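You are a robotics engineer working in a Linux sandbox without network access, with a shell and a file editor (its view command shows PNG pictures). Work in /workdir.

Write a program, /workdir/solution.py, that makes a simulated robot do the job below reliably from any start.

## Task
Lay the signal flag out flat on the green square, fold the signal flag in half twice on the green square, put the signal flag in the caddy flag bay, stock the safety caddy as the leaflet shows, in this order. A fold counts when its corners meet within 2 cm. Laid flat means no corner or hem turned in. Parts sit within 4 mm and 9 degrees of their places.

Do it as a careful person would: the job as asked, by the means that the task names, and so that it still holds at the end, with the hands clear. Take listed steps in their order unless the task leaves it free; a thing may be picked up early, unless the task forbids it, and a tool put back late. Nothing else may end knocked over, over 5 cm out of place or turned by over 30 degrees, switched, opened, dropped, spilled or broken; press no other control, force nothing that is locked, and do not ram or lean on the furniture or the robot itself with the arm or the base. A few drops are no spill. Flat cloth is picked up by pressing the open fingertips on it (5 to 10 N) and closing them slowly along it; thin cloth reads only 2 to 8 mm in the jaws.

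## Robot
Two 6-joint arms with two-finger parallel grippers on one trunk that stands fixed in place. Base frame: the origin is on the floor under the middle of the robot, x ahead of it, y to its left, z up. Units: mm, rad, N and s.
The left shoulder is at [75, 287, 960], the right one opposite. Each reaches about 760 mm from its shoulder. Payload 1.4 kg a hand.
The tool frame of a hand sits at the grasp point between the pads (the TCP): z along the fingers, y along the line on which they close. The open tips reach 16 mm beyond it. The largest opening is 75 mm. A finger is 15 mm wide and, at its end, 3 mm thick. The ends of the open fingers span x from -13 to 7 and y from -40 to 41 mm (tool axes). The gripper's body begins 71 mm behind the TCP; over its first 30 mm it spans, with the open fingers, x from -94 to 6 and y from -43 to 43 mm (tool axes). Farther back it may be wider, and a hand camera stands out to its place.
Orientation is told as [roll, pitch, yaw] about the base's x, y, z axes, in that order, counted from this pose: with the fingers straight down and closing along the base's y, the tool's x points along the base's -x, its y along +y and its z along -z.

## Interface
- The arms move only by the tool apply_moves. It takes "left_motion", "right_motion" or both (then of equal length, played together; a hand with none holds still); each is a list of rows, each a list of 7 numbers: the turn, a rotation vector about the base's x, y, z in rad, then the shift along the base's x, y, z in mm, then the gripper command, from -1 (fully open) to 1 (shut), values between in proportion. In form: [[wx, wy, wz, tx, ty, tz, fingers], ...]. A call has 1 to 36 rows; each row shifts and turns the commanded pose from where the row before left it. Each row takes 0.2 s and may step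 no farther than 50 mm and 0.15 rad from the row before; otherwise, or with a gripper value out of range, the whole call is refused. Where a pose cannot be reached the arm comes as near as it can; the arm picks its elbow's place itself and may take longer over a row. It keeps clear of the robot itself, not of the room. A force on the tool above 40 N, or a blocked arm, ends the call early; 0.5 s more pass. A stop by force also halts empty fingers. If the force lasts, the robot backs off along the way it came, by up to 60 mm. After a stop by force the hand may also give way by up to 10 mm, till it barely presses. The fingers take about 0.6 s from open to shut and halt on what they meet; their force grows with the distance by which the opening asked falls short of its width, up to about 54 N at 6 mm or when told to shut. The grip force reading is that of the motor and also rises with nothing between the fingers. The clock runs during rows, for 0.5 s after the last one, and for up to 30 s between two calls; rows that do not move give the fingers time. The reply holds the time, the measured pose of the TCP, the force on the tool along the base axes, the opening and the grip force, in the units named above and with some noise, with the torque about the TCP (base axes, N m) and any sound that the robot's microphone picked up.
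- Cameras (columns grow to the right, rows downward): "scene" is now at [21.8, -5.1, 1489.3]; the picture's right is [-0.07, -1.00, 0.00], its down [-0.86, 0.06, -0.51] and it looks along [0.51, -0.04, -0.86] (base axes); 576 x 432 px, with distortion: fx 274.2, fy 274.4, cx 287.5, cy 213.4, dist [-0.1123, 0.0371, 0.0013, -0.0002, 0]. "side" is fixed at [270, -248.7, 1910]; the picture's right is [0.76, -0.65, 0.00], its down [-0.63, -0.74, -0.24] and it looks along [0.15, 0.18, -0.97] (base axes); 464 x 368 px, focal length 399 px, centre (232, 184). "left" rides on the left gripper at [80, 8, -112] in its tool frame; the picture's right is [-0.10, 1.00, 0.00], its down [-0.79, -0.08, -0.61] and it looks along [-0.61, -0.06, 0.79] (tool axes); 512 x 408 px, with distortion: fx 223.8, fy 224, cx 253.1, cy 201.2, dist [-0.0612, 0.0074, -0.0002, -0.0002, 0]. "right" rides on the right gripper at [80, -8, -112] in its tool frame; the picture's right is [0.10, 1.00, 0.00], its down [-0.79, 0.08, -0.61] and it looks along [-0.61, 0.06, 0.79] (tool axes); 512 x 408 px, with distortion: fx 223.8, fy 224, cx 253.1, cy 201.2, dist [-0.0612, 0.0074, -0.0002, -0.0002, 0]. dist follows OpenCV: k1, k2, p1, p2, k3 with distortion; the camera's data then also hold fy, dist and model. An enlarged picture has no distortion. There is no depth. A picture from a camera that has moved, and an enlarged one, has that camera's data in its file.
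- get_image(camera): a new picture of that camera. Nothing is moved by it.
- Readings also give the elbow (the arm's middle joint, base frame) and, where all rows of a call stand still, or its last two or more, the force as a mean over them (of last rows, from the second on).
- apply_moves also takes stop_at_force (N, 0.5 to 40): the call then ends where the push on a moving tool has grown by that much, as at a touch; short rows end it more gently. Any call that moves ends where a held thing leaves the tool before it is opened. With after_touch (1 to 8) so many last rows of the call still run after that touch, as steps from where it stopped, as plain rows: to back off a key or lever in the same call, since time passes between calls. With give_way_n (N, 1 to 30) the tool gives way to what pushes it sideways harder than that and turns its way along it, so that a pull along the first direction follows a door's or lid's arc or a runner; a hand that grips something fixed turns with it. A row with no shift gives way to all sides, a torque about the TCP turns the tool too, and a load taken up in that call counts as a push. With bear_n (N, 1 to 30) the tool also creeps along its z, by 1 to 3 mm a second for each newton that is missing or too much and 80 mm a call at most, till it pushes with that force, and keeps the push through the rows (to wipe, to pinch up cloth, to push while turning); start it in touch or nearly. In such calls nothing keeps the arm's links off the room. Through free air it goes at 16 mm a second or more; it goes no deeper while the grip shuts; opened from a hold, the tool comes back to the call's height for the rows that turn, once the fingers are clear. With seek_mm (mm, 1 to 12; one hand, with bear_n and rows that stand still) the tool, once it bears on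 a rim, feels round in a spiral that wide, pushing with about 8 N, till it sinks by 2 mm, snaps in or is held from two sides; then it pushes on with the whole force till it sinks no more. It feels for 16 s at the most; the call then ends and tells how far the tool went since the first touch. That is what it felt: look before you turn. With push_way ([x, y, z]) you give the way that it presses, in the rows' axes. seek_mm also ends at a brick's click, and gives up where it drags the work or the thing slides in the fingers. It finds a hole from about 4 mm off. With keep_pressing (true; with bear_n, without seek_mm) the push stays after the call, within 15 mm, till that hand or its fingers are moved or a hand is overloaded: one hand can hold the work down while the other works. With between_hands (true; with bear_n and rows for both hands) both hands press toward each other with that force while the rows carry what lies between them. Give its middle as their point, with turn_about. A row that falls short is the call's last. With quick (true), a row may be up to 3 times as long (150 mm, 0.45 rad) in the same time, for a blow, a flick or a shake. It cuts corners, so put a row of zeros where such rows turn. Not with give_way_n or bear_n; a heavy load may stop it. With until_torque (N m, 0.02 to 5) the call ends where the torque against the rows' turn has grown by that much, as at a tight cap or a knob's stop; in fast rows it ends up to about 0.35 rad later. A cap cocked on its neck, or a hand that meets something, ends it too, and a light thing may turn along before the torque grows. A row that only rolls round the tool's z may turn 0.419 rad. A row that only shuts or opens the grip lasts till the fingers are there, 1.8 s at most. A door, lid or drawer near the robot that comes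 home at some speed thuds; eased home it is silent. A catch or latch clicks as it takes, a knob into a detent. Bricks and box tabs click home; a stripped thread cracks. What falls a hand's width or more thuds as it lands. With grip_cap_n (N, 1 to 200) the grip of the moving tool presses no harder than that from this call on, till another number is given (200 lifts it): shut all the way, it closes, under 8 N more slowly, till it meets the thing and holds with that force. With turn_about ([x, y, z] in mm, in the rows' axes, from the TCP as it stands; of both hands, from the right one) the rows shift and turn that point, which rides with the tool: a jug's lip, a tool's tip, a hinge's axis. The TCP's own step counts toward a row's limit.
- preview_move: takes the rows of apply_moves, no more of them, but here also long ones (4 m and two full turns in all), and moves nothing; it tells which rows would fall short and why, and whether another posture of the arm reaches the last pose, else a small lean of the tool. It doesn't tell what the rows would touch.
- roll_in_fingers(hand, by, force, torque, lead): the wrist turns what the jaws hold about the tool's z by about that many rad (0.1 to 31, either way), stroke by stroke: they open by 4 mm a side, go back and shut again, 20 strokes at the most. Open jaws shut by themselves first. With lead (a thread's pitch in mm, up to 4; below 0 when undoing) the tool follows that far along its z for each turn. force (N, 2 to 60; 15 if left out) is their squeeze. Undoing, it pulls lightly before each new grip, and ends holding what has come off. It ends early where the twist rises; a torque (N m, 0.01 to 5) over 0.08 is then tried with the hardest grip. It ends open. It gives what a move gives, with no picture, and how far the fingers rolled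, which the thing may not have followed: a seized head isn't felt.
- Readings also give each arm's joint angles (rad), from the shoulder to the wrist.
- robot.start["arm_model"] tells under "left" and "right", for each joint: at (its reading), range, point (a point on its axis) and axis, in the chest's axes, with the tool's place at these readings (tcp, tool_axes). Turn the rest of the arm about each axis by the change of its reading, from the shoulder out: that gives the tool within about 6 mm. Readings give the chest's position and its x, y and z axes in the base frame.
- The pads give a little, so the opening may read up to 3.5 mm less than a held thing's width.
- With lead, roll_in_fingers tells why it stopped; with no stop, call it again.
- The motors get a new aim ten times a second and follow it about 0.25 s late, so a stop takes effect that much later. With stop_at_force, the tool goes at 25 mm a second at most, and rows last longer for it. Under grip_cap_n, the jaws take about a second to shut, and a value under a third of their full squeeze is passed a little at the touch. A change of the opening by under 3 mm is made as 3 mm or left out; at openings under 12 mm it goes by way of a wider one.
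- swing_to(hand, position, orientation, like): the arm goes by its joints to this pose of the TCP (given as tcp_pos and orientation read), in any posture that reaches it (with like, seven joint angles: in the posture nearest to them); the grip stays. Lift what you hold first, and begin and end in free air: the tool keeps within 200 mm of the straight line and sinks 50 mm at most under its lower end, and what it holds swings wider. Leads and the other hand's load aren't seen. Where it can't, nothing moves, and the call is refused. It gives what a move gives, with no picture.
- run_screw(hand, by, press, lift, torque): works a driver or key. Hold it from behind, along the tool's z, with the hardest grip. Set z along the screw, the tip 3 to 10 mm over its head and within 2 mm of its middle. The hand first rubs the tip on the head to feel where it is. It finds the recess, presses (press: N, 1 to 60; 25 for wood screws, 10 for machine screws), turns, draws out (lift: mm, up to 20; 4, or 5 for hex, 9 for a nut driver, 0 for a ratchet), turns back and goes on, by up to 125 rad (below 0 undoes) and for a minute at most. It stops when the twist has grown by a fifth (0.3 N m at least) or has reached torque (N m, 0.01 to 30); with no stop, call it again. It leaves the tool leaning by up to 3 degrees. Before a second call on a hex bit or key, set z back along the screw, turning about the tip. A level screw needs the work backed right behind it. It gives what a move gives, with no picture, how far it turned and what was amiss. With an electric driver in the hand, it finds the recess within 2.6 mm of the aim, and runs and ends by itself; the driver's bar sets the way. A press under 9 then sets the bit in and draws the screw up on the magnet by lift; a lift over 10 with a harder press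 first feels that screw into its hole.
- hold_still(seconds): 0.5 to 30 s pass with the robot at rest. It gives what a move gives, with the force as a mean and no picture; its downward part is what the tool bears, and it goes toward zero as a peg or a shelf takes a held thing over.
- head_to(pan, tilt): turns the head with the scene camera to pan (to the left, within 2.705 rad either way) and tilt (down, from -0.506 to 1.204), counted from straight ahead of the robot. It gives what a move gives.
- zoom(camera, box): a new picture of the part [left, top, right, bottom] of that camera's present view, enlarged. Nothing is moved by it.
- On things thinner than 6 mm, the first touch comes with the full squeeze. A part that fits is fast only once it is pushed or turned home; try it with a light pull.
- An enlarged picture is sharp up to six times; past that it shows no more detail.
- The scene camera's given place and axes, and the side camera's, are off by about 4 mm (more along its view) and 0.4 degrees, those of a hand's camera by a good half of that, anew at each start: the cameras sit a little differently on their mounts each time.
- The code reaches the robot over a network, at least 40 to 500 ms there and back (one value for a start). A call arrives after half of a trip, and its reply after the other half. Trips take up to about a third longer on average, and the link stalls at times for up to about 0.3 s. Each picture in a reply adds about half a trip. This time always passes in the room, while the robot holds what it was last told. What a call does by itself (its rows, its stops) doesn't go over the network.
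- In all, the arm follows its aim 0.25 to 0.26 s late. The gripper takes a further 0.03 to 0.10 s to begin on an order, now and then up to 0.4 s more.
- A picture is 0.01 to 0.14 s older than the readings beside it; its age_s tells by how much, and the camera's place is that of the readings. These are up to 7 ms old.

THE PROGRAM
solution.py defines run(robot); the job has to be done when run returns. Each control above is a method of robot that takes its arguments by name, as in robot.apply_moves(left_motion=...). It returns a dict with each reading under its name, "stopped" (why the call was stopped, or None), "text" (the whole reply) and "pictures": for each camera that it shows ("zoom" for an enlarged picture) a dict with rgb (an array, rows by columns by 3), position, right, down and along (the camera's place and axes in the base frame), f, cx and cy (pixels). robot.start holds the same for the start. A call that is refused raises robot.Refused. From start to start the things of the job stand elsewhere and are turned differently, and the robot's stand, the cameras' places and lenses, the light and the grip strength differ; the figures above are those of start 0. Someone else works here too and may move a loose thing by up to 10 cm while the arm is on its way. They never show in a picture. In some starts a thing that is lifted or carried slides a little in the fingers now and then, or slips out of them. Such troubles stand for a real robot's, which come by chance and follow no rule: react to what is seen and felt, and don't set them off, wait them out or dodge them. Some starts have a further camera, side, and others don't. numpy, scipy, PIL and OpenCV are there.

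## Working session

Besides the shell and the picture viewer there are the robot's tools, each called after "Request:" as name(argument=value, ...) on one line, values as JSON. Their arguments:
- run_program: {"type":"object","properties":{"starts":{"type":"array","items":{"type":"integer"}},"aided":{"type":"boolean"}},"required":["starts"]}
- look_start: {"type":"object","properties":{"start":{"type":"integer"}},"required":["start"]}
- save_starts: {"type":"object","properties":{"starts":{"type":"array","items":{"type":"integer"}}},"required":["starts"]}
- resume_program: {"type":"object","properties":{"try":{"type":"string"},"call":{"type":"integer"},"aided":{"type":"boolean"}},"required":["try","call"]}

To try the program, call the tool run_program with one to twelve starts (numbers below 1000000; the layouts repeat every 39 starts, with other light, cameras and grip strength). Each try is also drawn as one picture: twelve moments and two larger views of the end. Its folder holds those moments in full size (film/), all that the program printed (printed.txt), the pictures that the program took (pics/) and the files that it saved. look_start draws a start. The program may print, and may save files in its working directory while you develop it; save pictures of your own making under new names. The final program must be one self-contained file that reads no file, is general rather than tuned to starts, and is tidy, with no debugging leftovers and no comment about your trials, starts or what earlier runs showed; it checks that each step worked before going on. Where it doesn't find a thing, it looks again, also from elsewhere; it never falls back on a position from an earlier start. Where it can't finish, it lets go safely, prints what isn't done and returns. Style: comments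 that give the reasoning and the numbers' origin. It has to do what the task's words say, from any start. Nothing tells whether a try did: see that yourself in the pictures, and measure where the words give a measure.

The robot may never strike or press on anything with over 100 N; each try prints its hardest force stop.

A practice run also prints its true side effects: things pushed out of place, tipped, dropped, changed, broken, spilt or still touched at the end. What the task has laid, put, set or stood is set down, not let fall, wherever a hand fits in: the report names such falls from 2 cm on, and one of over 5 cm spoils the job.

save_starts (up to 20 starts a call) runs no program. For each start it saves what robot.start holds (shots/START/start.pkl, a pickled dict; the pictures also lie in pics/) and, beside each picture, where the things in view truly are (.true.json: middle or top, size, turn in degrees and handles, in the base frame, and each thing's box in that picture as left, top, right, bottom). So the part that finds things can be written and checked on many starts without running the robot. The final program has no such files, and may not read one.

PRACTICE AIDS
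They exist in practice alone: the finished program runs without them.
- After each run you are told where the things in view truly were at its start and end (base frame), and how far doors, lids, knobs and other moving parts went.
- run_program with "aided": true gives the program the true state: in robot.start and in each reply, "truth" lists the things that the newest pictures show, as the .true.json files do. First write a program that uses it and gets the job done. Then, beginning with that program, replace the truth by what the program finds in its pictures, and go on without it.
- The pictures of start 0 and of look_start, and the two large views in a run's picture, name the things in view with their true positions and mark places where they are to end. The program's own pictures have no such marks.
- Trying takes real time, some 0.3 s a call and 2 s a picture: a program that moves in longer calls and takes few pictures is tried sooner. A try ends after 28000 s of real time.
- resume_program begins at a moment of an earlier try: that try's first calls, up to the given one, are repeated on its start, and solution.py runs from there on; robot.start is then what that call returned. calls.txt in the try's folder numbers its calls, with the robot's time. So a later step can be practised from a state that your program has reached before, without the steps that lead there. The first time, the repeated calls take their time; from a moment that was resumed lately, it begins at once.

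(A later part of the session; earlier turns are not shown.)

```bash
cd /workdir; cat src/00_head.py src/20_arm.py
```

```text
"""Flatten and fold the signal flag, stow it, and stock the safety caddy."""
import copy
import math

import cv2
import numpy as np
from scipy import ndimage
from scipy.optimize import least_squares
from scipy.spatial.transform import Rotation

# ---------------------------------------------------------------------------
# The things of the job. Lengths are in mm and were measured in enlarged
# pictures. Where the things stand is always found anew.
# ---------------------------------------------------------------------------
TABLE = 740.0                    # height of the bench top
SQUARE = (360.0, 440.0)          # green square: depth, width
# The caddy's own x points from the flag bay to the foam, its y to the left.
CADDY = (320.0, 234.0)
RIM, FOAM, FLOOR = 40.0, 34.0, 4.0   # heights over the bench
BAY_MIDDLE, BAY = (-63.0, 0.0), (184.0, 224.0)
HOLES = {                        # x, y, radius; who goes where is the leaflet's "from above"
    "signal horn": (122.2, 80.0, 24.5),
    "flashlight": (122.2, 18.0, 18.5),
    "spare plug tube": (122.2, -36.1, 14.5),
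    "shear pin tube": (122.2, -86.1, 12.5),
    "large bung": (63.2, 83.0, 21.5),
    "medium bung": (63.2, 24.0, 16.5),
    "small bung": (63.2, -26.1, 11.5),
    "patch tub": (63.2, -82.1, 20.0),
}
UP = np.array([0.0, 0.0, 1.0])


class Failed(Exception):
    """A step did not work and cannot be mended."""


# ---------------------------------------------------------------------------
# The arms
# ---------------------------------------------------------------------------
# Links and joint ranges as robot.start["arm_model"] gives them. The angles used here are
# azimuth, shoulder, elbow, wrist pitch, wrist roll and spin, all 0 with the upper arm
# upright, the forearm level and the fingers straight down.
ARM_BASE = {"left": np.array([60.0, 300.0, 960.0]), "right": np.array([60.0, -300.0, 960.0])}
LINKS = np.array([[20.0, 0, 0], [0, 0, 264.0], [245.0, 0, 60.0], [0, 0, -74.0], [-44.0, 0, -166.3]])
JOINT_LOW = np.array([-2.5, -1.536, -1.33, -3.107, -1.536, -2.059])   # -1.33: elbow straight
JOINT_HIGH = np.array([2.5, 2.059, 1.483, -0.035, 1.536, 2.059])
FINGERS_DOWN = np.diag([-1.0, 1.0, -1.0])
FULL_GAP = 75.0
TIP_IN_TOOL = np.array([-3.0, 0.0, 16.0])     # midway between the fingertips


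def tool_axes(yaw, tilt=0.0, spin=0.0):
    """Fingers down, leaned forward by tilt along the heading yaw, and spun about their axis."""
    return turn([0, 0, yaw]) @ turn([0, -tilt, 0]) @ turn([0, 0, spin]) @ FINGERS_DOWN


def chain(side, q):
    """Places of shoulder, elbow, the two wrist joints and the TCP, and the tool's axes."""
    turns = [[0, 0, q[0]], [0, q[1], 0], [0, q[2], 0], [0, q[3], 0]]
    p, R, points = ARM_BASE[side], np.eye(3), []
    for step, link in zip([*map(turn, turns), turn([q[4], 0, 0]) @ turn([0, 0, q[5]])], LINKS):
        R = R @ step
        p = p + R @ link
        points.append(p)
    return np.array(points), R @ FINGERS_DOWN


def joint_angles(side, p, R):
    """Elbow-up angles for a TCP pose; the elbow is left straight where it is out of reach."""
    wrist = p - R @ FINGERS_DOWN @ LINKS[4] - ARM_BASE[side]
    azimuth = heading(wrist)
    m = turn([0, 0, -azimuth]) @ R @ FINGERS_DOWN
    pitch, roll = math.atan2(m[0, 2], m[2, 2]), -math.asin(np.clip(m[1, 2], -1, 1))
    spin = math.atan2(m[1, 0], m[1, 1])
    out = math.hypot(*wrist[:2]) - LINKS[0, 0] - LINKS[3, 2] * math.sin(pitch)
    rise = wrist[2] - LINKS[3, 2] * math.cos(pitch)
    upper, fore, span = LINKS[1, 2], length(LINKS[2]), math.hypot(out, rise)
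    at_shoulder = math.acos(np.clip((upper ** 2 + span ** 2 - fore ** 2) / (2 * upper * span), -1, 1))
    at_elbow = math.acos(np.clip((upper ** 2 + fore ** 2 - span ** 2) / (2 * upper * fore), -1, 1))
    shoulder = math.atan2(out, rise) - at_shoulder
    elbow = math.pi / 2 + math.atan2(LINKS[2, 2], LINKS[2, 0]) - at_elbow
    return np.array([azimuth, shoulder, elbow, pitch - shoulder - elbow, roll, spin])


class Calibration:
    """How the true pose of a hand differs from its reading, learnt from its camera.

    The 21 numbers: zero errors of the six joints, sag of the three that bear weight, and a
    turn and shift each at the tool and at the arm's base."""

    SPREAD = np.r_[[0.015] * 3, [0.06] * 3, [0.002, 0.003, 0.012],
                   [0.015] * 3, [5.0] * 3, [0.006] * 3, [18.0] * 3]
    # Play in the joints: how well a pose repeats (rad, mm).
    PLAY = np.r_[[0.003] * 3, [0.8] * 3]

    def __init__(self, side):
        self.side, self.x, self.sightings = side, np.zeros(21), []

    def posture(self, p, R):
        """What the model needs of a reading: joint angles, levers of the weight, pose."""
        q = joint_angles(self.side, p, R)
        points, axes = chain(self.side, q)
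        out = (points - points[0])[:, :2] @ toward(q[0]) / 100
        hand = 0.7 * out[3] + 0.3 * out[4]      # about where the hand's weight acts
        levers = np.array([1.1 * out[1] + 0.6 * out[2] + 1.5 * hand,
                           0.6 * (out[2] - out[1]) + 1.5 * (hand - out[1]), 1.5 * (hand - out[2])])
        return q, levers, p - points[4], turn(turn_of(R @ axes.T))

    def predict(self, x, posture):
        q, levers, rest_p, rest_R = posture
        points, R = chain(self.side, q + x[:6] + np.r_[0, x[6:9] * levers, 0, 0])
        p, R = points[4] + rest_p + R @ x[12:15], rest_R @ R @ turn(x[9:12])
        base, lean = ARM_BASE[self.side], turn(x[15:18])
        return base + lean @ (p - base) + x[18:], lean @ R

    def true(self, p, R):
        return self.predict(self.x, self.posture(p, R))

    def reading(self, p, R):
        """The reading at which the hand truly has this pose."""
        read_p, read_R = p, turn(turn_of(R))
        for _ in range(4):
            got_p, got_R = self.true(read_p, read_R)
            read_p, read_R = read_p + p - got_p, turn(turn_of(R @ got_R.T)) @ read_R
        return read_p, read_R

    def learn(self, read, true, information):
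        """Add a sighting: the reading, the true pose, and how firmly the picture fixed that
        pose (information matrix of a turn about the TCP and a shift)."""
        softened = information - information @ np.linalg.solve(
            information + np.diag(self.PLAY ** -2), information)
        values, vectors = np.linalg.eigh(softened)
        weights = (vectors * np.sqrt(np.maximum(values, 0))).T
        self.sightings = self.sightings[-59:] + [(self.posture(*read), true, weights)]

        def misses(scaled):
            rows = [scaled]
            for posture, (true_p, true_R), weights in self.sightings:
                p, R = self.predict(scaled * self.SPREAD, posture)
                rows.append(weights @ np.r_[cv2.Rodrigues(R @ true_R.T)[0].ravel(), p - true_p])
            return np.concatenate(rows)

        self.x = self.SPREAD * least_squares(misses, self.x / self.SPREAD, loss="soft_l1",
                                             f_scale=2.5, max_nfev=6).x


class Arm:
    """One arm. Poses passed in and out are true poses; readings stay inside."""

    def __init__(self, robot, side):
        self.robot, self.side = robot, side
        self.calibration = Calibration(side)
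        self.note(robot.start)
        self.aim = self.read            # the commanded pose, which rows go on from
        self.opening = self.gap
        self.lens = View(robot.start["pictures"][side])
        self.mount = self.read[1].T @ (self.lens.p - self.read[0]), self.read[1].T @ self.lens.R

    def note(self, reply):
        def value(name):
            return np.array(reply[f"{self.side}_{name}"], float)

        axes = Rotation.from_euler("xyz", value("orientation")).as_matrix() @ FINGERS_DOWN
        self.read = value("tcp_pos"), axes
        self.gap, self.force = float(value("finger_gap")), value("wrist_force")
        self.torque = value("ft_torque")
        if f"{self.side}_mean force" in reply:
            self.force = value("mean force")

    @property
    def pose(self):
        return self.calibration.true(*self.read)

    @property
    def aimed(self):
        return self.calibration.true(*self.aim)

    def azimuth(self, p):
        return heading(p[:2] - ARM_BASE[self.side][:2])

    def slack(self, p, R):
        """How far (rad) the joints stay from their limits at a pose; not over 0 if out of reach."""
        q = joint_angles(self.side, *self.calibration.reading(p, R))
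        room = np.minimum(q - JOINT_LOW, JOINT_HIGH - q)
        # A straightening elbow loses reach and stiffness long before its limit.
        return float(min(room.min(), 0.3 * (q[2] - JOINT_LOW[2])))

    def leaned(self, p, R, pivot=TIP_IN_TOOL, slack=0.1):
        """The pose itself if it is well in reach. Else the tool leans forward about a point
        of its own, just far enough: that brings the wrist nearer and unbends it."""
        azimuth = self.azimuth(p)
        axis = np.array([math.sin(azimuth), -math.cos(azimuth), 0])
        best = (-np.inf, p, R)
        for angle in np.radians(np.arange(0, 80, 1.5)):
            axes = turn(axis * angle) @ R
            spot = p + (R - axes) @ pivot
            room = self.slack(spot, axes)
            if room > best[0]:
                best = (room, spot, axes)
            if room > slack:
                break
        return best[1:]

    def rows(self, poses, openings):
        """Rows that take the commanded pose through these readings."""
        rows = []
        for (p, R), opening in zip(poses, openings):
            fingers = float(np.clip(1 - 2 * opening / FULL_GAP, -1, 1))
            rows.append([*map(float, turn_of(R @ self.aim[1].T)), *map(float, p - self.aim[0]), fingers])
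            self.aim, self.opening = (p, R), opening
        return rows

    def play(self, poses, openings=None, **options):
        return play({self: (poses, openings or [self.opening] * len(poses))}, **options)

    def follow(self, way, opening=None, **options):
        return follow({self: way}, openings=None if opening is None else {self: opening}, **options)

    def sweep(self, start, goal, parts=6):
        """Poses from start to goal on an arc round the arm's base. The wrist joints go
        straight from one angle to the other, so none runs into its limit on the way."""
        ends = []
        for p, R in (start, goal):
            q = joint_angles(self.side, p, R)
            offset = p - ARM_BASE[self.side]
            ends.append(np.r_[heading(offset), length(offset[:2]), p[2], q[0], q[1:4].sum(), q[4:]])
        way = []
        for share in np.arange(1, parts + 1) / parts:
            bearing, out, z, azimuth, pitch, roll, spin = ends[0] + share * (ends[1] - ends[0])
            R = turn([0, 0, azimuth]) @ turn([0, pitch, 0]) @ turn([roll, 0, 0]) @ turn([0, 0, spin])
            way.append((np.r_[ARM_BASE[self.side][:2] + out * toward(bearing), z], R @ FINGERS_DOWN))
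        return way

    def go(self, p, R, **options):
        return self.follow([(np.asarray(p, float), R)], **options)

    def shift(self, by, step=10.0, rest=0, **options):
        """Shift the command in a straight line."""
        count = max(1, math.ceil(length(by) / step))
        poses = [(self.aim[0] + np.asarray(by, float) * k / count, self.aim[1]) for k in range(1, count + 1)]
        return self.play(poses + poses[-1:] * rest, **options)

    def fingers(self, opening, rows=4, rest=2, **options):
        openings = list(np.linspace(self.opening, opening, rows + 1)[1:]) + [opening] * rest
        return self.play([self.aim] * len(openings), openings, **options)

    def rest(self, seconds=0.5):
        self.note(self.robot.hold_still(seconds=seconds))

    @property
    def tip(self):
        p, R = self.pose
        return p + R @ TIP_IN_TOOL

    def resume_from_reading(self):
        """In free air, after a call that moved the command by itself."""
        self.aim = self.read[0], self.aim[1]

    def settle(self, p, R, tolerance=1.5, tries=3):
        """Friction leaves the hand up to 4 mm from its command: steer that out."""
        goal_p, goal_R = self.calibration.reading(np.asarray(p, float), R)
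        for _ in range(tries):
            off, twist = goal_p - self.read[0], turn_of(goal_R @ self.read[1].T)
            if length(off) < tolerance and length(twist) < 0.02:
                break
            off, twist = off * min(1, 15 / (length(off) + 1e-9)), np.clip(twist, -0.05, 0.05)
            self.play([(self.aim[0] + 0.8 * off, turn(0.6 * twist) @ self.aim[1])] * 3)

    def camera_pose(self, p, R):
        return p + R @ self.mount[0], R @ self.mount[1]

    def hand_pose(self, view):
        R = view.R @ self.mount[1].T
        return view.p - R @ self.mount[0], R


def play(plans, **options):
    """Run arms through readings and openings, row by row. Gives why they stopped early, or None."""
    robot = next(iter(plans)).robot
    for first in range(0, len(next(iter(plans.values()))[0]), 36):
        part = slice(first, first + 36)
        motions = {f"{arm.side}_motion": arm.rows(poses[part], openings[part])
                   for arm, (poses, openings) in plans.items()}
        reply = robot.apply_moves(**motions, **options)
        why = reply["stopped"] or ("out of reach" if "out of reach" in reply["text"] else None)
        for arm, (poses, _) in plans.items():
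            arm.note(reply)
            if why:
                # The command now lies about as far along the rows as the tool got.
                _, R = min(poses[part], key=lambda pose: length(pose[0] - arm.read[0]))
                arm.aim = arm.read[0], R if length(turn_of(R @ arm.read[1].T)) < 0.04 else arm.read[1]
        if why:
            LOG("STOPPED", why)
            return why
    return None


def between(a, b, share):
    """The pose at a share of the straight way from pose a to pose b."""
    return a[0] + (b[0] - a[0]) * share, turn(turn_of(b[1] @ a[1].T) * share) @ a[1]


def follow(ways, step=40.0, openings=None, rest=0, **options):
    """Take arms together through equally many true poses, at most step mm a row, leaning a
    tool where it would be out of reach; then stand still for some rows."""
    def divide(a, b, step):
        # A row may turn 0.15 rad; slow moves turn more slowly too.
        count = max(max(length(b[arm][0] - a[arm][0]) / step,
                        length(turn_of(b[arm][1] @ a[arm][1].T)) / min(0.14, step / 120)) for arm in a)
        count = max(1, math.ceil(count))
        return [{arm: between(a[arm], b[arm], k / count) for arm in a} for k in range(1, count + 1)]

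    at, last, rows = {arm: arm.aimed for arm in ways}, {arm: arm.aim for arm in ways}, []
    for poses in zip(*ways.values()):
        goal = dict(zip(ways, poses))
        for row in divide(at, goal, step):
            readings = {arm: arm.calibration.reading(*arm.leaned(*row[arm], slack=0.07)) for arm in ways}
            rows += divide(last, readings, min(49.0, 1.5 * step))
            last = readings
        at = goal
    rows += rows[-1:] * rest
    return play({arm: ([row[arm] for row in rows], [(openings or {}).get(arm, arm.opening)] * len(rows))
                 for arm in ways}, **options)
```

```bash
cd /workdir; cat dev/devhead.py dev/cloth.py
```

```text
import pickle, time, os
np.set_printoptions(precision=2,suppress=True,linewidth=190)
T0=time.time()
_log=open('log.txt','w')
class Counted:
    def __init__(s,robot,n=0): s.r=robot; s.n=n; s.start=robot.start; s.Refused=robot.Refused; s.last=None; s.truth={}; s.trace=open('trace.txt','w'); global ROBOT; ROBOT=s
    def __getattr__(s,k):
        f=getattr(s.r,k)
        def call(**a):
            s.n+=1; r=f(**a); s.last=r
            for t in r.get('truth',[]) or []: s.truth[t['name']]=t
            if 'clock' in r:
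                for h in ('left','right'):
                    if h+'_motion' in a or a.get('hand')==h: print(s.n,r['clock'],h,len(a.get(h+'_motion',[])),{x:y for x,y in a.items() if 'motion' not in x},r[h+'_tcp_pos'],r[h+'_orientation'],r[h+'_wrist_force'],r[h+'_ft_torque'],r[h+'_finger_gap'],r[h+'_grip_force'],r['stopped'],[l for l in r['text'].split('\n') if 'sound' in l or 'hear' in l or 'short' in l],file=s.trace,flush=True)
            return r
        return call
ROBOT=None
def LOG(*a): print('%4.0f #%d'%(time.time()-T0,ROBOT.n if ROBOT else 0),*[round(float(x),2) if isinstance(x,(float,np.floating)) else x for x in a],file=_log,flush=True)
def _flat(o):
    if isinstance(o,(list,tuple)): return type(o)(_flat(x) for x in o)
    if isinstance(o,dict): return {k:_flat(v) for k,v in o.items()}
    if isinstance(o,Counted): return {'__robot__':1}
    if type(o).__name__ in globals() and hasattr(o,'__dict__'): return {'__cls__':type(o).__name__,'d':_flat(vars(o))}
    return o
def _unflat(o):
    if isinstance(o,(list,tuple)): return type(o)(_unflat(x) for x in o)
    if isinstance(o,dict):
        if '__robot__' in o: return ROBOT
        if '__cls__' in o:
            x=object.__new__(globals()[o['__cls__']]); vars(x).update(_unflat(o['d'])); return x
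        return {k:_unflat(v) for k,v in o.items()}
    return o
def mark(b,tag=''):
    pickle.dump(_flat(b),open('state_%d.pkl'%ROBOT.n,'wb')); LOG('MARK',tag)
def restore(robot,run,n):
    Counted(robot,n); return _unflat(pickle.load(open('/workdir/runs/%s/state_%d.pkl'%(run,n),'rb')))
def snap(b,pts,tag):
    v=b.close_up(pts); cv2.imwrite('s%03d_%s.png'%(ROBOT.n,tag),v.rgb[:,:,::-1]); t=ROBOT.truth.get('signal flag')
    if t: LOG('snap',tag,str(t['own_corners']).replace('.0','').replace(' ',''),t['top_z'],t['lies_open'])
    return v
def snap_sq(b,tag): return snap(b,np.vstack([at_height(placed(b.square,box_corners(SQUARE,40)),h) for h in (0,120)]),tag)
def snap_at(b,p,tag,r=70): return snap(b,np.array(p)+r*np.array([[1,1,0],[-1,-1,0],[1,-1,0],[-1,1,0]]),tag)
def snap_hand(b,arm,tag):
    v=b.enlarge(arm.side,arm.lens.at(*arm.camera_pose(*arm.pose)),arm.pose[0]+np.array([[-45,-75,-10],[-45,75,-10],[30,0,20]])@(arm.pose[1]@FINGERS_DOWN).T); cv2.imwrite('s%03d_%s.png'%(ROBOT.n,tag),v.rgb[:,:,::-1])
def snap_side(b,p,tag,r=120):
    v=b.enlarge('side',View(ROBOT.r.get_image(camera='side')['pictures']['side']),np.array(p)+r*np.array([[1,1,0],[-1,-1,0],[1,-1,0],[-1,1,0]])); ROBOT.n+=1; cv2.imwrite('s%03d_%s.png'%(ROBOT.n,tag),v.rgb[:,:,::-1])
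def world(b,p):
    "true base-frame point -> the program's frame"
    t=ROBOT.truth['green square']['top']
    return placed(b.square,np.array(p,float)[...,:2]-t[:2])
def start_up(robot):
    b=Bench(Counted(robot)); L,R=b.left,b.right
    b.park(L); b.park(R); b.survey()
    G=lambda x,y:placed(b.square,(x,y))
    b.calibrate(L,[(G(-60,-100),230,0),(G(30,-220),200,0),(G(-150,-200),150,.6),(G(-150,130),160,-.7),(G(60,-150),130,-.3),(G(-40,-330),150,0),(G(-100,0),220,0)])
    b.park(L); C=lambda x,y:placed(b.caddy,(x,y))
    b.calibrate(R,[(C(-60,-60),260,0),(C(40,-100),220,.6),(C(-100,0),160,-.6),(C(60,30),170,0),(C(-60,200),170,0),(C(-140,120),150,.5),(C(20,0),130,0)])
    b.park(R)
    return b
def level_axes(arm,xy,closing,slack=.12,prefer=0):
    best=None
    for tilt in sorted(np.radians(np.arange(-45,46,5)),key=lambda t:abs(t-prefer)):
        for yaw in sorted((wrap(closing-math.pi/2),wrap(closing+math.pi/2)),key=lambda y:abs(wrap(y-arm.azimuth(xy)))):
            R=tool_axes(yaw,tilt)
            if arm.slack(tcp_for(at_height(xy,0),R),R)>slack and arm.slack(tcp_for(at_height(xy,60),R),R)>.03: return R
def tcp_for(tip,R): return tip-R@TIP_IN_TOOL
def tip_of(arm):
    p,R=arm.pose; return p+R@TIP_IN_TOOL
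def over(arm,xy,R,opening,h=130):
    p,R0=arm.aimed; goal=tcp_for(at_height(xy,h),R)
    return arm.follow(arm.sweep((p,R0),(np.r_[goal[:2],max(goal[2],min(p[2],TABLE+200))],R))+[(goal,R)],step=48,opening=opening)
def pinch(b,arm,xy,R,opening=60,force=6,h=0,rows=8,pics=True,slide=(0,0),up=25):
    over(arm,xy,R,opening)
    p=tcp_for(at_height(xy,h+12),R); arm.go(p,R,step=25,rest=3); arm.settle(p,R,tolerance=2)
    arm.shift([0,0,-14-h],step=5)
    arm.play([arm.aim]*4,bear_n=force,push_way=[0,0,-1]); LOG('down',tip_of(arm),arm.force,arm.torque)
    if pics: snap_tips(b,arm,'down')
    ks=list(np.linspace(0,1,rows+1)[1:])+[1,1]; p0,R0=arm.aim
    arm.play([(p0+k*np.r_[slide,0],R0) for k in ks],[opening*(1-k) for k in ks],bear_n=force,push_way=[0,0,-1]); LOG('shut',tip_of(arm),arm.force,arm.gap)
    if pics: snap_tips(b,arm,'shut')
    s=arm.shift([0,0,up],step=6,rest=2); arm.resume_from_reading(); LOG('up',tip_of(arm),arm.force,arm.gap,s)
    if pics: snap_tips(b,arm,'up')
    return arm.gap>.5
def both(b,lp,rp,RL,RR,step=25,**k):
    s=follow({b.left:[(tcp_for(p,RL),RL) for p in lp],b.right:[(tcp_for(p,RR),RR) for p in rp]},step=step,**k)
    LOG('both',b.left.tip,b.right.tip,b.left.gap,b.right.gap,b.left.force,b.right.force,s)
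def corners(b): return world(b,ROBOT.truth['signal flag']['own_corners'])
def snap_tips(b,arm,tag):
    v=b.enlarge(arm.side,arm.lens.at(*arm.camera_pose(*arm.pose)),arm.pose[0]+np.array([[-25,-48,-15],[-25,48,-15],[25,0,25]])@(arm.pose[1]@FINGERS_DOWN).T); cv2.imwrite('s%03d_%s.png'%(ROBOT.n,tag),v.rgb[:,:,::-1])
def press(b,arm,xy,R,opening=0,force=6,h=0,**k):
    over(arm,xy,R,opening)
    p=tcp_for(at_height(xy,h+12),R); arm.go(p,R,step=25,rest=3); arm.settle(p,R,tolerance=2.5)
    arm.shift([0,0,-14-h],step=5)
    arm.play([arm.aim]*4,bear_n=force,push_way=[0,0,-1],**k); LOG('down',tip_of(arm),arm.force,arm.torque)
def wipe(b,arm,by,force=3,step=8):
    s=arm.shift(np.r_[by,0],step=step,bear_n=force,push_way=[0,0,-1]); LOG('wiped',tip_of(arm),arm.force,s)
def up(arm,h=60):
    arm.shift([0,0,h],step=15); arm.resume_from_reading()
def unpinch(b,arm,opening=60,force=5,rows=8,slide=(0,0),pics=True):
    arm.play([arm.aim]*5,bear_n=force,push_way=[0,0,-1]); LOG('down',tip_of(arm),arm.force,arm.torque)
    ks=list(np.linspace(0,1,rows+1)[1:])+[1]; p0,R0=arm.aim
    arm.play([(p0+k*np.r_[slide,0],R0) for k in ks],[opening*k for k in ks],bear_n=force,push_way=[0,0,-1]); LOG('opened',tip_of(arm),arm.force,arm.gap)
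    if pics: snap_tips(b,arm,'opened')
    up(arm)
def snap_big(b,tag): return snap(b,np.vstack([at_height(placed(b.square,box_corners(SQUARE,20)),h) for h in (0,250)]),tag)
def glide(b,arm,way,force=3,step=20):
    "way: list of (xy,R); the command keeps its offset from the reading at the start"
    p0,R0=arm.aimed; t0=arm.tip; z=(p0+R0@TIP_IN_TOOL)[2]
    s=follow({arm:[(tcp_for(np.r_[xy,z],R),R) for xy,R in way]},step=step,bear_n=force,push_way=[0,0,-1]); LOG('glide',arm.tip,arm.force,s)
def peek(b,arm,p,head,tag,tilt=40,back=45,h=25,r=45):
    R=tool_axes(head,math.radians(tilt)); xy=np.array(p[:2])-back*toward(head)
    over(arm,xy,R,75,h=120); s=arm.go(tcp_for(at_height(xy,h),R),R,step=25,rest=3); LOG('peek',tag,arm.tip,s)
    n=np.r_[toward(head+math.pi/2),0]; c=at_height(p,12)
    v,_=b.hand_view(arm,[c+r*n+[0,0,25],c-r*n-[0,0,25]]); cv2.imwrite('s%03d_%s.png'%(ROBOT.n,tag),v.rgb[:,:,::-1]); pickle.dump((v.p,v.R,v.f,v.centre),open('s%03d_%s.pkl'%(ROBOT.n,tag),'wb'))
    arm.go(tcp_for(at_height(xy,120),R),R)
def spread(b,arm,anchor,d,o0=20,o1=75,force=5,pics=True,R=None):
    "one finger stays on the anchor, the other moves along d"
    xy=anchor+d*(o0/2+1.5); R=level_axes(arm,xy,heading(d)) if R is None else R
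    press(b,arm,xy,R,o0,force)
    if pics: snap_tips(b,arm,'down')
    os_=list(np.linspace(o0,o1,9)[1:])+[o1]; p0,R0=arm.aim
    arm.play([(p0+np.r_[d*(o-o0)/2,0],R0) for o in os_],os_,bear_n=force,push_way=[0,0,-1]); LOG('spread',tip_of(arm),arm.force,arm.gap)
    if pics: snap_tips(b,arm,'spread')
    up(arm)
def truepose(b,arm,tag=''):
    view,read=b.hand_view(arm); view.hide(GRIPPER_IN_VIEW*view.f+view.centre); cv2.imwrite('s%03d_%s.png'%(ROBOT.n,tag),view.rgb[:,:,::-1])
    outline=square_outline(b.square)+caddy_outline(b.caddy,view.p); tcp,R=arm.hand_pose(view)
    posed=lambda x:view.at(tcp+turn(x[:3])@(view.p-tcp)+x[3:],turn(x[:3])@view.R)
    fit=Fit(lambda x:[(posed(x),outline)],np.zeros(6),np.r_[[.08]*3,[20.]*3],reaches=(30,20,14,10,7,5,3,2))
    LOG('true',tag,tcp+R@TIP_IN_TOOL,np.degrees(fit.x[:3]),fit.x[3:],fit.doubt[3:],fit.agreeing,'q',np.array(ROBOT.last[arm.side+'_joint angles']) if arm.side+'_joint angles' in ROBOT.last else '')
def scoop(b,arm,edge,head,tilt=40,opening=34,spin=90,depth=9,pics=True):
    R=tool_axes(head,math.radians(tilt),math.radians(spin)); d=toward(head)
    low=TIP_IN_TOOL+[0,np.sign(spin)*(opening/2+2),0]
    at=lambda xy,h: at_height(xy,h)-R@low
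    xy=edge-d*14
    over(arm,xy+d*12,R,opening,h=110)
    arm.go(at(xy,12),R,step=25,rest=3); arm.settle(at(xy,12),R,tolerance=2); arm.shift([0,0,-12],step=5)
    arm.play([arm.aim]*4,bear_n=2,push_way=[0,0,-1]); p,Rr=arm.pose; LOG('down',p+Rr@low,arm.force)
    if pics: snap_tips(b,arm,'down')
    go=(edge+d*(depth-2))-(p+Rr@low)[:2]
    s=arm.shift(np.r_[go,0],step=6,rest=1,bear_n=2,push_way=[0,0,-1]); p,Rr=arm.pose; LOG('in',p+Rr@low,arm.force,s)
    if pics: snap_tips(b,arm,'in')
    arm.resume_from_reading(); arm.fingers(0,rows=6,rest=2); LOG('shut',arm.tip,arm.gap)
    if pics: snap_tips(b,arm,'shut')
    s=arm.shift([0,0,20],step=6,rest=2); LOG('up',arm.tip,arm.gap,s)
    if pics: snap_tips(b,arm,'up')
    return arm.gap>.3
def way_axes(arm,pts,closing,prefer=0,slack=.13):
    for tilt in sorted(np.radians(np.arange(-45,46,5)),key=lambda t:abs(t-prefer)):
        for yaw in sorted((wrap(closing-math.pi/2),wrap(closing+math.pi/2)),key=lambda y:abs(wrap(y-arm.azimuth(pts[0])))):
            R=tool_axes(yaw,tilt)
            if all(arm.slack(tcp_for(at_height(p,5),R),R)>slack for p in pts): return R
def hover_stroke(b,arm,a,e,h,opening=70,R=None,pics=0,step=8):
    d=unit(e-a); R=way_axes(arm,[a,e],heading(d)+math.pi/2) if R is None else R
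    over(arm,a,R,opening,h=60)
    p=tcp_for(at_height(a,h),R); arm.go(p,R,step=20,rest=2); arm.settle(p,R,tolerance=2); LOG('from',arm.tip)
    n=max(1,pics)
    for k in range(1,n+1):
        p0,R0=arm.aimed; arm.go(p0+np.r_[(e-a)/n,TABLE+h-arm.tip[2]],R,step=step); LOG('at',arm.tip)
        if pics: snap_hand(b,arm,'st')
    arm.go(arm.aimed[0]+[0,0,70],R)
def flag_axes(b):
    A,B,C,D=corners(b); u=unit(D-A); return A,B,C,D,u,np.array([u[1],-u[0]])
def Gp(b): return lambda x,y,h:at_height(placed(b.square,(x,y)),h)
def snap_hang(b,tag): 
    G=Gp(b); return snap(b,[G(-150,230,0),G(200,-230,380),G(200,230,380),G(-150,-230,0)],tag)
def drag(b,arm,a,e,h0,h1,opening=75,force=5,tilt=0,step=12):
    "press at a with closing heading h0, slide to e with heading h1"
    R0=way_axes(arm,[a,e],h0,prefer=tilt); R1=turn([0,0,h1-h0])@R0
    press(b,arm,a,R0,opening,force)
    glide(b,arm,[(e,R1)],force=force,step=step); up(arm)
def spread2(b,arm,anchor,d,o0=16,o1=75,force=4,pics=True):
    xy=anchor+d*(o0/2+1.5); R=way_axes(arm,[xy,xy+d*30],heading(d),slack=.17)
    if R is None: LOG('no reach'); return False
    spread(b,arm,anchor,d,o0,o1,force,pics,R); return True
def aside(b,arm):
    p,R=arm.aimed; g=np.array([330.,560.,TABLE+170]) if arm.side=='left' else np.array([250.,-350.,TABLE+220])
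    arm.follow([(np.r_[p[:2],max(p[2],TABLE+130)],R)]+arm.sweep((np.r_[p[:2],max(p[2],TABLE+130)],R),(g,tool_axes(arm.azimuth(g),.3)),parts=3),step=48)
def stretch(b,pl,pr,dl,dr,force=5,opening=0,step=8):
    L,R=b.left,b.right; pts={L:np.array(pl,float),R:np.array(pr,float)}; by={L:np.array(dl,float),R:np.array(dr,float)}; ax={}
    for a in (L,R):
        far=max((pts[a],pts[a]+by[a]),key=lambda p:length(p-ARM_BASE[a.side][:2])); ax[a]=tool_axes(a.azimuth(pts[a]))
        for t in np.radians(np.arange(0,46,5)):
            ax[a]=tool_axes(a.azimuth(far),t)
            if a.slack(tcp_for(at_height(far,0),ax[a]),ax[a])>.15: break
    def to(h,**k): return follow({a:[(tcp_for(at_height(pts[a],h),ax[a]),ax[a])] for a in (L,R)},**k)
    follow({a:[(np.r_[a.aimed[0][:2],max(a.aimed[0][2],TABLE+70)],a.aimed[1])] for a in (L,R)},step=40)
    to(70,step=48,openings={L:opening,R:opening}); to(12,step=25,rest=2); to(-3,step=6)
    play({a:([a.aim]*4,[opening]*4) for a in (L,R)},bear_n=force,push_way=[0,0,-1]); LOG('down',L.tip,R.tip,L.force,R.force)
    n=math.ceil(max(length(dl),length(dr))/step)
    s=play({a:([(a.aim[0]+np.r_[by[a],0]*k/n,a.aim[1]) for k in range(1,n+1)],[opening]*n) for a in (L,R)},bear_n=force,push_way=[0,0,-1]); LOG('pulled',L.tip,R.tip,L.force,R.force,s)
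    play({a:([(a.aim[0]+[0,0,h],a.aim[1]) for h in (15,30,50,70)],[opening]*4) for a in (L,R)})
    for a in (L,R): a.resume_from_reading()
def nudge(b,arm,anchor,d,o0=20,o1=45,force=4,roll=2.5,pics=True,rows=6):
    "anchor finger stays (and is lower by roll degrees); the other moves along d"
    xy=anchor+d*(o0/2+1.5); R=way_axes(arm,[xy,xy+d*(o1-o0)/2],heading(d),slack=.16)
    if R is None: LOG('no reach'); return None
    R=turn(math.radians(roll)*np.array([d[1],-d[0],0]))@R
    press(b,arm,xy,R,o0,force)
    p,Rr=arm.pose; y=Rr[:,1]*np.sign(Rr[:2,1]@d); LOG('roll',math.degrees(math.asin(y[2])),'tilt',math.degrees(math.acos(-Rr[2,2])))
    if pics: snap_tips(b,arm,'down')
    os_=list(np.linspace(o0,o1,rows+1)[1:])+[o1]; p0,R0=arm.aim
    arm.play([(p0+np.r_[d,math.radians(roll)]*(o-o0)/2,R0) for o in os_],os_,bear_n=force,push_way=[0,0,-1]); LOG('spread',tip_of(arm),arm.force,arm.gap)
    if pics: snap_tips(b,arm,'spread')
    return R
def flap_axes(b):
    A,B,C,D=corners(b); e1=unit(B-C); return C,e1,np.array([-e1[1],e1[0]])
def stroke(b,arm,a,e,h,opening=70,step=8,pics=False):
    "level stroke; the height is steered while moving so that friction acts the same way throughout"
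    d=unit(e-a); R=way_axes(arm,[a,e],heading(d)+math.pi/2)
    if R is None: LOG('no reach'); return
    a0=a-25*d
    over(arm,a0,R,opening,h=60)
    arm.go(tcp_for(at_height(a0,h+6),R),R,step=20); 
    pts=[a]+[a+(e-a)*k for k in (.25,.6,1)]; dz=0; zs=[]
    for q in pts:
        arm.go(tcp_for(at_height(q,h+dz),R),R,step=step); dz+=TABLE+h-arm.tip[2]; zs.append(arm.tip[2]-TABLE)
        if pics: snap_hand(b,arm,'st')
    LOG('stroke',a,e,np.array(zs))
    arm.go(arm.aimed[0]+[0,0,70],R)
def TT(arm):
    t=ROBOT.truth['signal flag']; LOG(arm.tip,arm.gap,str(t['own_corners']).replace('.0',''),t['top_z'],t['lies_open'])
def tiplift(b,arm,o0=75,o1=38,force=5,pics=True):
    n=math.ceil((o0-o1)/4); os_=list(np.linspace(o0,o1,n+1)[1:])+[o1]
< truncated lines 225-268 >
...,h+6),R),R,step=20)
    dz=0; zs=[]
    for k in (0,.3,.65,1):
        arm.go(tcp_for(at_height(a+(e-a)*k,h+dz),R),R,step=step); dz+=TABLE+h-arm.tip[2]; zs.append(arm.tip[2]-TABLE)
    LOG('stroke',a,e,np.array(zs))
    arm.go(arm.aimed[0]+[0,0,60],R)
def move_flag(b,arm,a,by,ang=0,spin=0):
    R0=way_axes(arm,[a,a+by],spin,slack=.15); press(b,arm,a,R0,75,5)
    glide(b,arm,[(a+by,turn([0,0,ang])@R0)],force=5,step=2.5); arm.shift([0,0,40],step=8); arm.resume_from_reading()
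def foldpts(b):
    return world(b,ROBOT.truth['signal flag']['corners'])
def scoop2(b,arm,edge,head,tilt=42,opening=40,spin=90,depth=10,h=1,pics=True):
    R=tool_axes(head,math.radians(tilt),math.radians(spin)); d=toward(head)
    low=TIP_IN_TOOL+[0,np.sign(spin)*(opening/2+1.5),0]
    if (R@low)[2]>(R@TIP_IN_TOOL)[2]: low=low*[1,-1,1]
    at=lambda xy,h: at_height(xy,h)-R@low
    lowp=lambda: arm.pose[0]+arm.pose[1]@low
    xy=edge-d*18
    over(arm,xy+d*12,R,opening,h=110)
    arm.go(at(xy,h+10),R,step=25,rest=2); arm.settle(at(xy,h+10),R,tolerance=2); 
    arm.shift(at_height(xy+4*d,h)-lowp(),step=5,rest=1); LOG('down',lowp(),arm.force)
    if pics: snap_hand(b,arm,'down')
    arm.shift(at_height(edge-3*d,h)-lowp(),step=5,rest=1); LOG('near',lowp(),arm.force)
    arm.shift(at_height(edge+depth*d,h)-lowp(),step=5,rest=1); LOG('in',lowp(),arm.force)
    if pics: snap_hand(b,arm,'in')
    arm.fingers(19,rows=4,rest=0); arm.play([arm.aim],[0]); LOG('shut',arm.tip,arm.gap)
    if pics: snap_hand(b,arm,'shut')
    return arm.gap>.3
def hook_in(b,arm,edge,head,tilt=50,spin=90,depth=18,h=2,opening=0):
    R=tool_axes(head,math.radians(tilt),math.radians(spin)); d=toward(head)
    xy=edge-d*18
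    over(arm,xy+d*12,R,opening,h=110)
    p=tcp_for(at_height(xy,h+10),R); arm.go(p,R,step=25,rest=2); arm.settle(p,R,tolerance=2)
    for k in (-14,-3,depth): arm.shift(at_height(edge+k*d,h)-arm.tip,step=5,rest=1); LOG('in',arm.tip,arm.force)
    return R
def hook_in(b,arm,edge,head,tilt=50,spin=90,depth=18,h=2,opening=0):
    R=tool_axes(head,math.radians(tilt),math.radians(spin)); d=toward(head)
    xy=edge-d*30
    over(arm,xy+d*12,R,opening,h=110)
    p=tcp_for(at_height(xy,h+8),R); arm.go(p,R,step=25,rest=2); arm.settle(p,R,tolerance=2)
    for k,g in ((-24,.8),(-16,.6),(-8,.6),(2,.6),(depth,.5)):
        goal=at_height(edge+k*d,h); off=goal-arm.tip; off[2]*=g; arm.shift(off,step=4,rest=1); LOG('in',arm.tip,arm.force)
    return R
def fold_line(b):
    "ends of the fold (near/fly end, far end), outward normal, depth of C"
    A,B,C,D,u,v=flag_axes(b); C0=A+305*u+381*v; n=unit(C0-C); m=(C+C0)/2; dep=length(C0-C)/2
    far=C0-v*dep/(n@v); l=dep/max(n@u,1e-3)
    near=C0-u*l if l<305 else A+381*v-v*(dep-305*(n@u))/(n@v)
    return near,far,n,dep,math.degrees(math.atan2(n@u,n@v)),l
def FL(b,tag=''):
    near,far,n,dep,ang,l=fold_line(b); A,B,C,D,u,v=flag_axes(b); t=ROBOT.truth['signal flag']
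    LOG('fold',tag,'depth',dep,'angle',ang,'fly leg',l,'B',(B-A)@u,(B-A)@v,t['own_corners'][1][2],'Cz',t['own_corners'][2][2],'top',t['top_z'],'open',t['lies_open'])
def snap_w(b,tag,c=(430,330),r=230): return snap(b,np.array([[c[0]+r*i,c[1]+r*j,TABLE] for i in (-1,1) for j in (-1,1)]),tag)
def twist(b,arm,a,e,ang,closing,opening=75,force=5,step=2.5,parts=1,tag=None):
    "press at a with the given closing heading, go to e while turning by ang"
    best=None
    for yaw in (closing-math.pi/2,closing+math.pi/2):
        for tilt in np.radians([0,5,10,15,20,25,30,-5,-10,-15]):
            R0=tool_axes(yaw,tilt); s=min(arm.slack(tcp_for(at_height(a+(e-a)*k,0),Rk),Rk) for k in (0,.5,1) for Rk in [turn([0,0,ang*k])@R0])
            if best is None or min(s,.16)>best[0]+.005: best=(min(s,.16),R0)
    R0=best[1]; LOG('slack',best[0],R0[:,2])
    press(b,arm,a,R0,opening,force)
    n=max(1,math.ceil(max(length(e-a),abs(ang)*130)/step/parts)); p0,Ra=arm.aimed; z=(p0+Ra@TIP_IN_TOOL)[2]
    for j in range(parts):
        z=(arm.aimed[0]+arm.aimed[1]@TIP_IN_TOOL)[2]; poses=[]
        for k in (j+np.arange(1,n+1)/n)/parts:
            Rk=turn([0,0,ang*k])@R0; poses.append(arm.calibration.reading(tcp_for(np.r_[a+(e-a)*k,z],Rk),Rk))
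        s=arm.play(poses,bear_n=force,push_way=[0,0,-1]); LOG('glide',arm.tip,arm.force,s)
        if tag: snap_w(b,tag+str(j))
def off(arm): arm.shift([0,0,12],step=3); arm.shift([0,0,40],step=15); arm.resume_from_reading()
def down2(b,at,opening,force=6):
    "at: {arm:(xy,R)}"
    for a,(xy,R) in at.items(): over(a,xy,R,opening,h=90)
    follow({a:[(tcp_for(at_height(xy,20),R),R)] for a,(xy,R) in at.items()},step=25,rest=2)
    for h in (10,-2):
        o={a:np.r_[xy,TABLE+h]-a.tip for a,(xy,R) in at.items()}
        play({a:([(a.aim[0]+o[a]*k,a.aim[1]) for k in (.33,.67,1,1)],[opening]*4) for a in at})
    play({a:([a.aim]*4,[opening]*4) for a in at},bear_n=force,push_way=[0,0,-1]); LOG('down',*[x for a,(xy,R) in at.items() for x in (a.tip-np.r_[xy,TABLE],a.force)])
def close2(b,arms,o0,o1,slide=(0,0),force=6,rows=10):
    ks=list(np.linspace(0,1,rows+1)[1:])+[1,1]
    s=play({a:([(a.aim[0]+k*np.r_[slide,0],a.aim[1]) for k in ks],[o0+(o1-o0)*k for k in ks]) for a in arms},bear_n=force,push_way=[0,0,-1]); LOG('closed',*[x for a in arms for x in (a.tip,a.gap)],s)
def shift2(b,by,step=6,rest=1,**k):
    n=max(1,math.ceil(max(length(x) for x in by.values())/step)); ks=list(np.arange(1,n+1)/n)+[1]*rest
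    s=play({a:([(a.aim[0]+np.array(by[a],float)*q,a.aim[1]) for q in ks],[a.opening]*len(ks)) for a in by},**k); LOG('shift',*[x for a in by for x in (a.tip,a.gap)],s)
def roll_of(arm,d):
    y=arm.pose[1][:,1]; y=y*np.sign(y[:2]@d); return math.degrees(math.asin(y[2]))
def plough(b,arm,anchor,d,roll,o0=14,o1=75,force=5,parts=2):
    xy=anchor+d*(o0/2+1.5); R=way_axes(arm,[xy,xy+d*(o1-o0)/2],heading(d),slack=.16)
    ax=np.array([d[1],-d[0],0]); R=turn(math.radians(roll)*ax)@R
    over(arm,xy,R,o0,h=70); press_exact(b,arm,xy,R,o0,force)
    for k in range(3):
        e=roll-roll_of(arm,d); LOG('roll',roll_of(arm,d))
        if abs(e)<.3: break
        p,Ra=arm.aim; Q=turn(math.radians(e)*ax); arm.play([(p+Ra@TIP_IN_TOOL-Q@Ra@TIP_IN_TOOL,Q@Ra)]*3,bear_n=force,push_way=[0,0,-1])
    oo=np.linspace(o0,o1,parts+1)
    for a,e in zip(oo[:-1],oo[1:]):
        n=math.ceil((e-a)/4); os_=list(np.linspace(a,e,n+1)[1:])+[e]; p0,R0=arm.aim
        arm.play([(p0+np.r_[d,math.radians(roll)]*(o-a)/2,R0) for o in os_],os_,bear_n=force,push_way=[0,0,-1]); LOG('spread',roll_of(arm,d),arm.force)
        snap_hand(b,arm,'sp'); TT(arm)
def mass(b):
    "centre of friction and mean radius, with the flap mirrored"
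    A,B,C,D,u,v=flag_axes(b); g=np.array([A+i*u+j*v for i in np.linspace(8,297,19) for j in np.linspace(8,373,24)])
    C0=A+305*u+381*v
    if length(C0-C)>50:
        n=unit(C0-C); s=np.maximum((g-(C+C0)/2)@n,0); g=g-2*s[:,None]*n
    c=g.mean(0); return c,np.linalg.norm(g-c,axis=1).mean()
def rot2(a): return turn([0,0,a])[:2,:2]
def tow(b,arm,d,ang,ahead=50,force=3,step=3,parts=1,tag=None,at=None,lift=True):
    c,r=mass(b); d=np.array(d,float); ang=ang if abs(ang)>1e-3 else 1e-3
    P=c+d/2+rot2(math.pi/2)@d/2/math.tan(ang/2); rho=length(P-c); t=rot2(-ang/2)@unit(d)
    a=c-unit(P-c)*r*r/rho+ahead*t if at is None else at
    way=lambda k:P+rot2(ang*k)@(a-P)
    az=np.mean([arm.azimuth(way(k)) for k in (0,.5,1)]); R0=tool_axes(az-ang/2)
    LOG('tow',c,r,'contact',a-c,'from',a,'via',way(.5),'to',way(1))
    pose=lambda k,z:arm.leaned(tcp_for(np.r_[way(k),z],turn([0,0,ang*k])@R0),turn([0,0,ang*k])@R0,slack=.14)
    press(b,arm,a,pose(0,TABLE)[1],0,force)
    n=math.ceil(length(a-P)*abs(ang)/step/parts)
    for j in range(parts):
        z=(arm.aimed[0]+arm.aimed[1]@TIP_IN_TOOL)[2]
        s=arm.play([arm.calibration.reading(*pose(k,z)) for k in (j+np.arange(1,n+1)/n)/parts],bear_n=force,push_way=[0,0,-1]); LOG('glide',arm.tip,arm.force,s)
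        if tag: snap_w(b,tag+str(j))
    if lift: off(arm)
def aside(b,arm):
    p,R=arm.aimed; g=np.array([330.,640.,TABLE+200]) if arm.side=='left' else np.array([250.,-350.,TABLE+220])
    arm.follow([(np.r_[p[:2],max(p[2],TABLE+130)],R)]+arm.sweep((np.r_[p[:2],max(p[2],TABLE+130)],R),(g,tool_axes(arm.azimuth(g),.3)),parts=3),step=40)
def slide(b,arm,d,xs,force=3.5,step=3,c=(400,380),tag='p',ang=0):
    p0,R0=arm.aimed; t0=(p0+R0@TIP_IN_TOOL)[:2]; x0=0; d=np.array(d,float)
    for j,x in enumerate(xs):
        z=(arm.aimed[0]+arm.aimed[1]@TIP_IN_TOOL)[2]; n=math.ceil(abs(x-x0)/step)
        Rq=lambda q:turn([0,0,ang*q/xs[-1]])@R0
        s=arm.play([arm.calibration.reading(*arm.leaned(tcp_for(np.r_[t0+d*q,z],Rq(q)),Rq(q),slack=.14)) for q in np.linspace(x0,x,n+1)[1:]],bear_n=force,push_way=[0,0,-1]); x0=x; LOG('glide',arm.tip,arm.force,s)
        if tag: snap_w(b,tag+'%d'%j,c=c); mark(b)
def snap_f(b,tag):
    G=Gp(b); return snap(b,[G(-200,240,0),G(200,-230,120),G(200,230,120),G(-200,-230,0)],tag)
def carry2(b,tips,axes,step=8,**k):
    "tips: {arm:[p...]}, axes: {arm:R}; the command keeps a constant offset"
    s=follow({a:[a.leaned(tcp_for(np.array(p),axes[a]),axes[a],slack=.13) for p in tips[a]] for a in tips},step=step,**k); LOG('carry',*[x for a in tips for x in (a.tip,a.gap)],s)
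def open2(b,arms,o,rows=8,by=(0,0,0)):
    ks=list(np.arange(1,rows+1)/rows)+[1]
    s=play({a:([(a.aim[0]+k*np.array(by,float),a.aim[1]) for k in ks],[o*k for k in ks]) for a in arms}); LOG('opened',*[x for a in arms for x in (a.tip,a.gap)],s)
def GAPS(b):
    P=np.array(ROBOT.truth['signal flag']['own_corners']); LOG('AD',P[0]-P[3],round(length(P[0]-P[3])),'BC',P[1]-P[2],round(length(P[1]-P[2])))
def GAPS4(b):
    P=np.array(ROBOT.truth['signal flag']['own_corners']); LOG('pairs',{n:round(length(P[i]-P[j])) for n,i,j in (('AD',0,3),('BC',1,2),('AB',0,1),('DC',3,2),('AC',0,2),('BD',1,3))})
def edge_pinch(b,arm,e,out,inside,o=44,force=6,R=None,pics=True,tilt=0):
    "e: point of the edge, out: outward normal; the inner finger stays"
    xy=e-out*inside+out*(o/2+1.5); R=way_axes(arm,[xy],heading(out)) if R is None else R
    R=turn(math.radians(tilt)*np.array([-out[1],out[0],0]))@R
    down2(b,{arm:(xy,R)},o,force)
    if pics: snap_tips(b,arm,'d')
    close2(b,(arm,),o,16,slide=-out*(o-16)/2,rows=7,force=force)
    if pics: snap_tips(b,arm,'c')
    arm.play([(arm.aim[0]-np.r_[out*7,0],arm.aim[1])],[0]); LOG('gap',arm.gap)
    if pics: snap_tips(b,arm,'s')
    TT(arm); shift2(b,{arm:np.r_[-out*10,45]},step=5); arm.resume_from_reading(); snap_tips(b,arm,'u'); TT(arm)
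    return R
def AX(tilt,spin,yaw=0): return tool_axes(yaw,math.radians(tilt),math.radians(spin))
def goto2(b,ways,step=8,**k):
    "ways: {arm:[(tip,R)...]}"
    s=follow({a:[a.leaned(tcp_for(np.array(p),R),R,slack=.08) for p,R in ways[a]] for a in ways},step=step,**k); LOG('go',*[x for a in ways for x in (a.tip,a.gap)],s)
def fold_two(b,s0,e,yaw,path,tag='t'):
    L=b.left; d=e-s0; n=length(d); d=d/n; u=np.array([-d[1],d[0]])
    P=lambda y,h,x,s,t:(at_height(s0+d*(y if y>0 else n+y)+u*x,h),AX(t,s,yaw))
    for j,pts in enumerate(path):
        goto2(b,{L:[P(*q) for q in pts]},step=7); snap_f(b,tag+'%d'%j); mark(b)
    open2(b,(L,),30); shift2(b,{L:[-40,0,60]},step=10)
    aside(b,L); snap_at(b,[430,130,TABLE],'end',r=110); GAPS4(b); mark(b,'e')
def fold_try(robot,path,step=11,ck=('086_start0',289),e=(364.7,36.6)):
    b=restore(robot,*ck); L=b.left; s0=L.tip[:2]; e=np.array(e); d=unit(e-s0); n=length(e-s0); u=np.array([-d[1],d[0]]); yaw=heading(u)
    P=lambda y,h,x,s,t,w=0:(at_height(s0+d*(y if y>60.5 or (y>0 and s>0 and first) else n+y)+u*x,h),AX(t,s,yaw+math.radians(w)))
    for j,pts in enumerate(path):
        first=j==0; goto2(b,{L:[P(*q) for q in pts]},step=step); snap_f(b,'t%d'%j); mark(b)
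    open2(b,(L,),30,rows=4); shift2(b,{L:[-40,0,60]},step=15)
    aside(b,L); snap_at(b,[430,130,TABLE],'end',r=110); GAPS4(b); mark(b,'e')
def watch(b,xy=(500,-200),h=90,yaw=100,tilt=32):
    R=b.right; Rr=tool_axes(math.radians(yaw),math.radians(tilt)); over(R,np.array(xy,float),Rr,75,h=h+90); R.go(tcp_for(at_height(xy,h),Rr),Rr,step=40)
def snap_r(b,tag,pts=([340,100,TABLE],[560,40,TABLE-10],[450,200,TABLE+190],[340,20,TABLE])):
    v,_=b.hand_view(b.right,np.array(pts,float)); cv2.imwrite('s%03d_%s.png'%(ROBOT.n,tag),v.rgb[::-1,::-1,::-1]); t=ROBOT.truth.get('signal flag')
    LOG('snap',tag,str(t['own_corners']).replace('.0','').replace(' ',''),t['top_z'],t['lies_open'])
def fold_try(robot,path,step=11,ck=('086_start0',289),e=(364.7,36.6),side=True):
    b=restore(robot,*ck); L=b.left; s0=L.tip[:2]; e=np.array(e); d=unit(e-s0); n=length(e-s0); u=np.array([-d[1],d[0]]); yaw=heading(u)
    P=lambda y,h,x,s,t,w=0:(at_height(s0+d*(y if y>60.5 or (y>0 and s>0 and first) else n+y)+u*x,h),AX(t,s,yaw+math.radians(w)))
    if side: watch(b)
    for j,pts in enumerate(path):
        first=j==0; goto2(b,{L:[P(*q) for q in pts]},step=step); (snap_r if side else snap_f)(b,'t%d'%j); mark(b)
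    open2(b,(L,),30,rows=4); shift2(b,{L:[-40,0,60]},step=15)
    aside(b,L); snap_at(b,[430,130,TABLE],'end',r=110); GAPS4(b); mark(b,'e')
def nose_grip(b,arm,pin,out,o=75,force=6,R=None,parts=(55,36,19),pics=True):
    "finger 2 pins the stack at pin; finger 1 comes in along -out"
    xy=pin+out*(o/2+1.5); R=way_axes(arm,[xy,pin],heading(out)) if R is None else R
    over(arm,xy,R,o,h=100); arm.go(tcp_for(at_height(xy,45),R),R,step=25,rest=2)
    for h in (25,12,0):
        off=np.r_[xy,TABLE+h]-arm.tip; arm.shift(off,step=6,rest=1)
    arm.play([arm.aim]*4,bear_n=force,push_way=[0,0,-1]); LOG('down',arm.tip-np.r_[xy,TABLE],arm.force,roll_of(arm,out))
    if pics: snap_tips(b,arm,'d')
    for o1 in parts:
        o0=arm.opening; close2(b,(arm,),o0,o1,slide=-out*(o0-o1)/2,rows=5,force=force)
        if pics: snap_tips(b,arm,'c')
    arm.play([(arm.aim[0]-np.r_[out*7,0],arm.aim[1])],[0]); LOG('gap',arm.gap)
    if pics: snap_tips(b,arm,'s')
    shift2(b,{arm:[0,0,22]},step=5); arm.resume_from_reading()
    return R
def deep_try(robot,first,slide,rest,o=30,step=11,ck=('086_start0',289),e=(364.7,36.6),back=8):
    b=restore(robot,*ck); L=b.left; s0=L.tip[:2]; e=np.array(e); d=unit(e-s0); n=length(e-s0); u=np.array([-d[1],d[0]]); yaw=heading(u)
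    P=lambda y,h,x,s,t,w=0:(at_height(s0+d*y+u*x,h),AX(t,s,yaw+math.radians(w)))
    watch(b,(470,-190),h=110,tilt=28)
    goto2(b,{L:[P(*q) for q in first]},step=step); snap_r(b,'flip'); mark(b)
    open2(b,(L,),o,rows=4); snap_r(b,'open')
    z=L.aimed[1][:,2]; L.shift(z*slide-np.r_[d*back,0],step=6,rest=1); LOG(L.tip); snap_r(b,'slid'); mark(b)
    L.fingers(19,rows=2,rest=0); L.play([L.aim],[0]); LOG('gap',L.gap); snap_r(b,'shut'); mark(b,'deep')
    x=first[-1][2]+slide*math.sin(math.radians(first[-1][4]))
    for j,pts in enumerate(rest):
        goto2(b,{L:[P(n+q[0]-back,q[1],x+q[2],*q[3:]) for q in pts]},step=step); snap_r(b,'t%d'%j); mark(b)
    open2(b,(L,),24,rows=4); z=L.aimed[1][:,2]; L.shift(np.r_[d*35,0]-z*20,step=6); shift2(b,{L:[-20,0,70]},step=15)
    aside(b,L); snap_at(b,[430,130,TABLE],'end',r=110); GAPS4(b); mark(b,'e')
```

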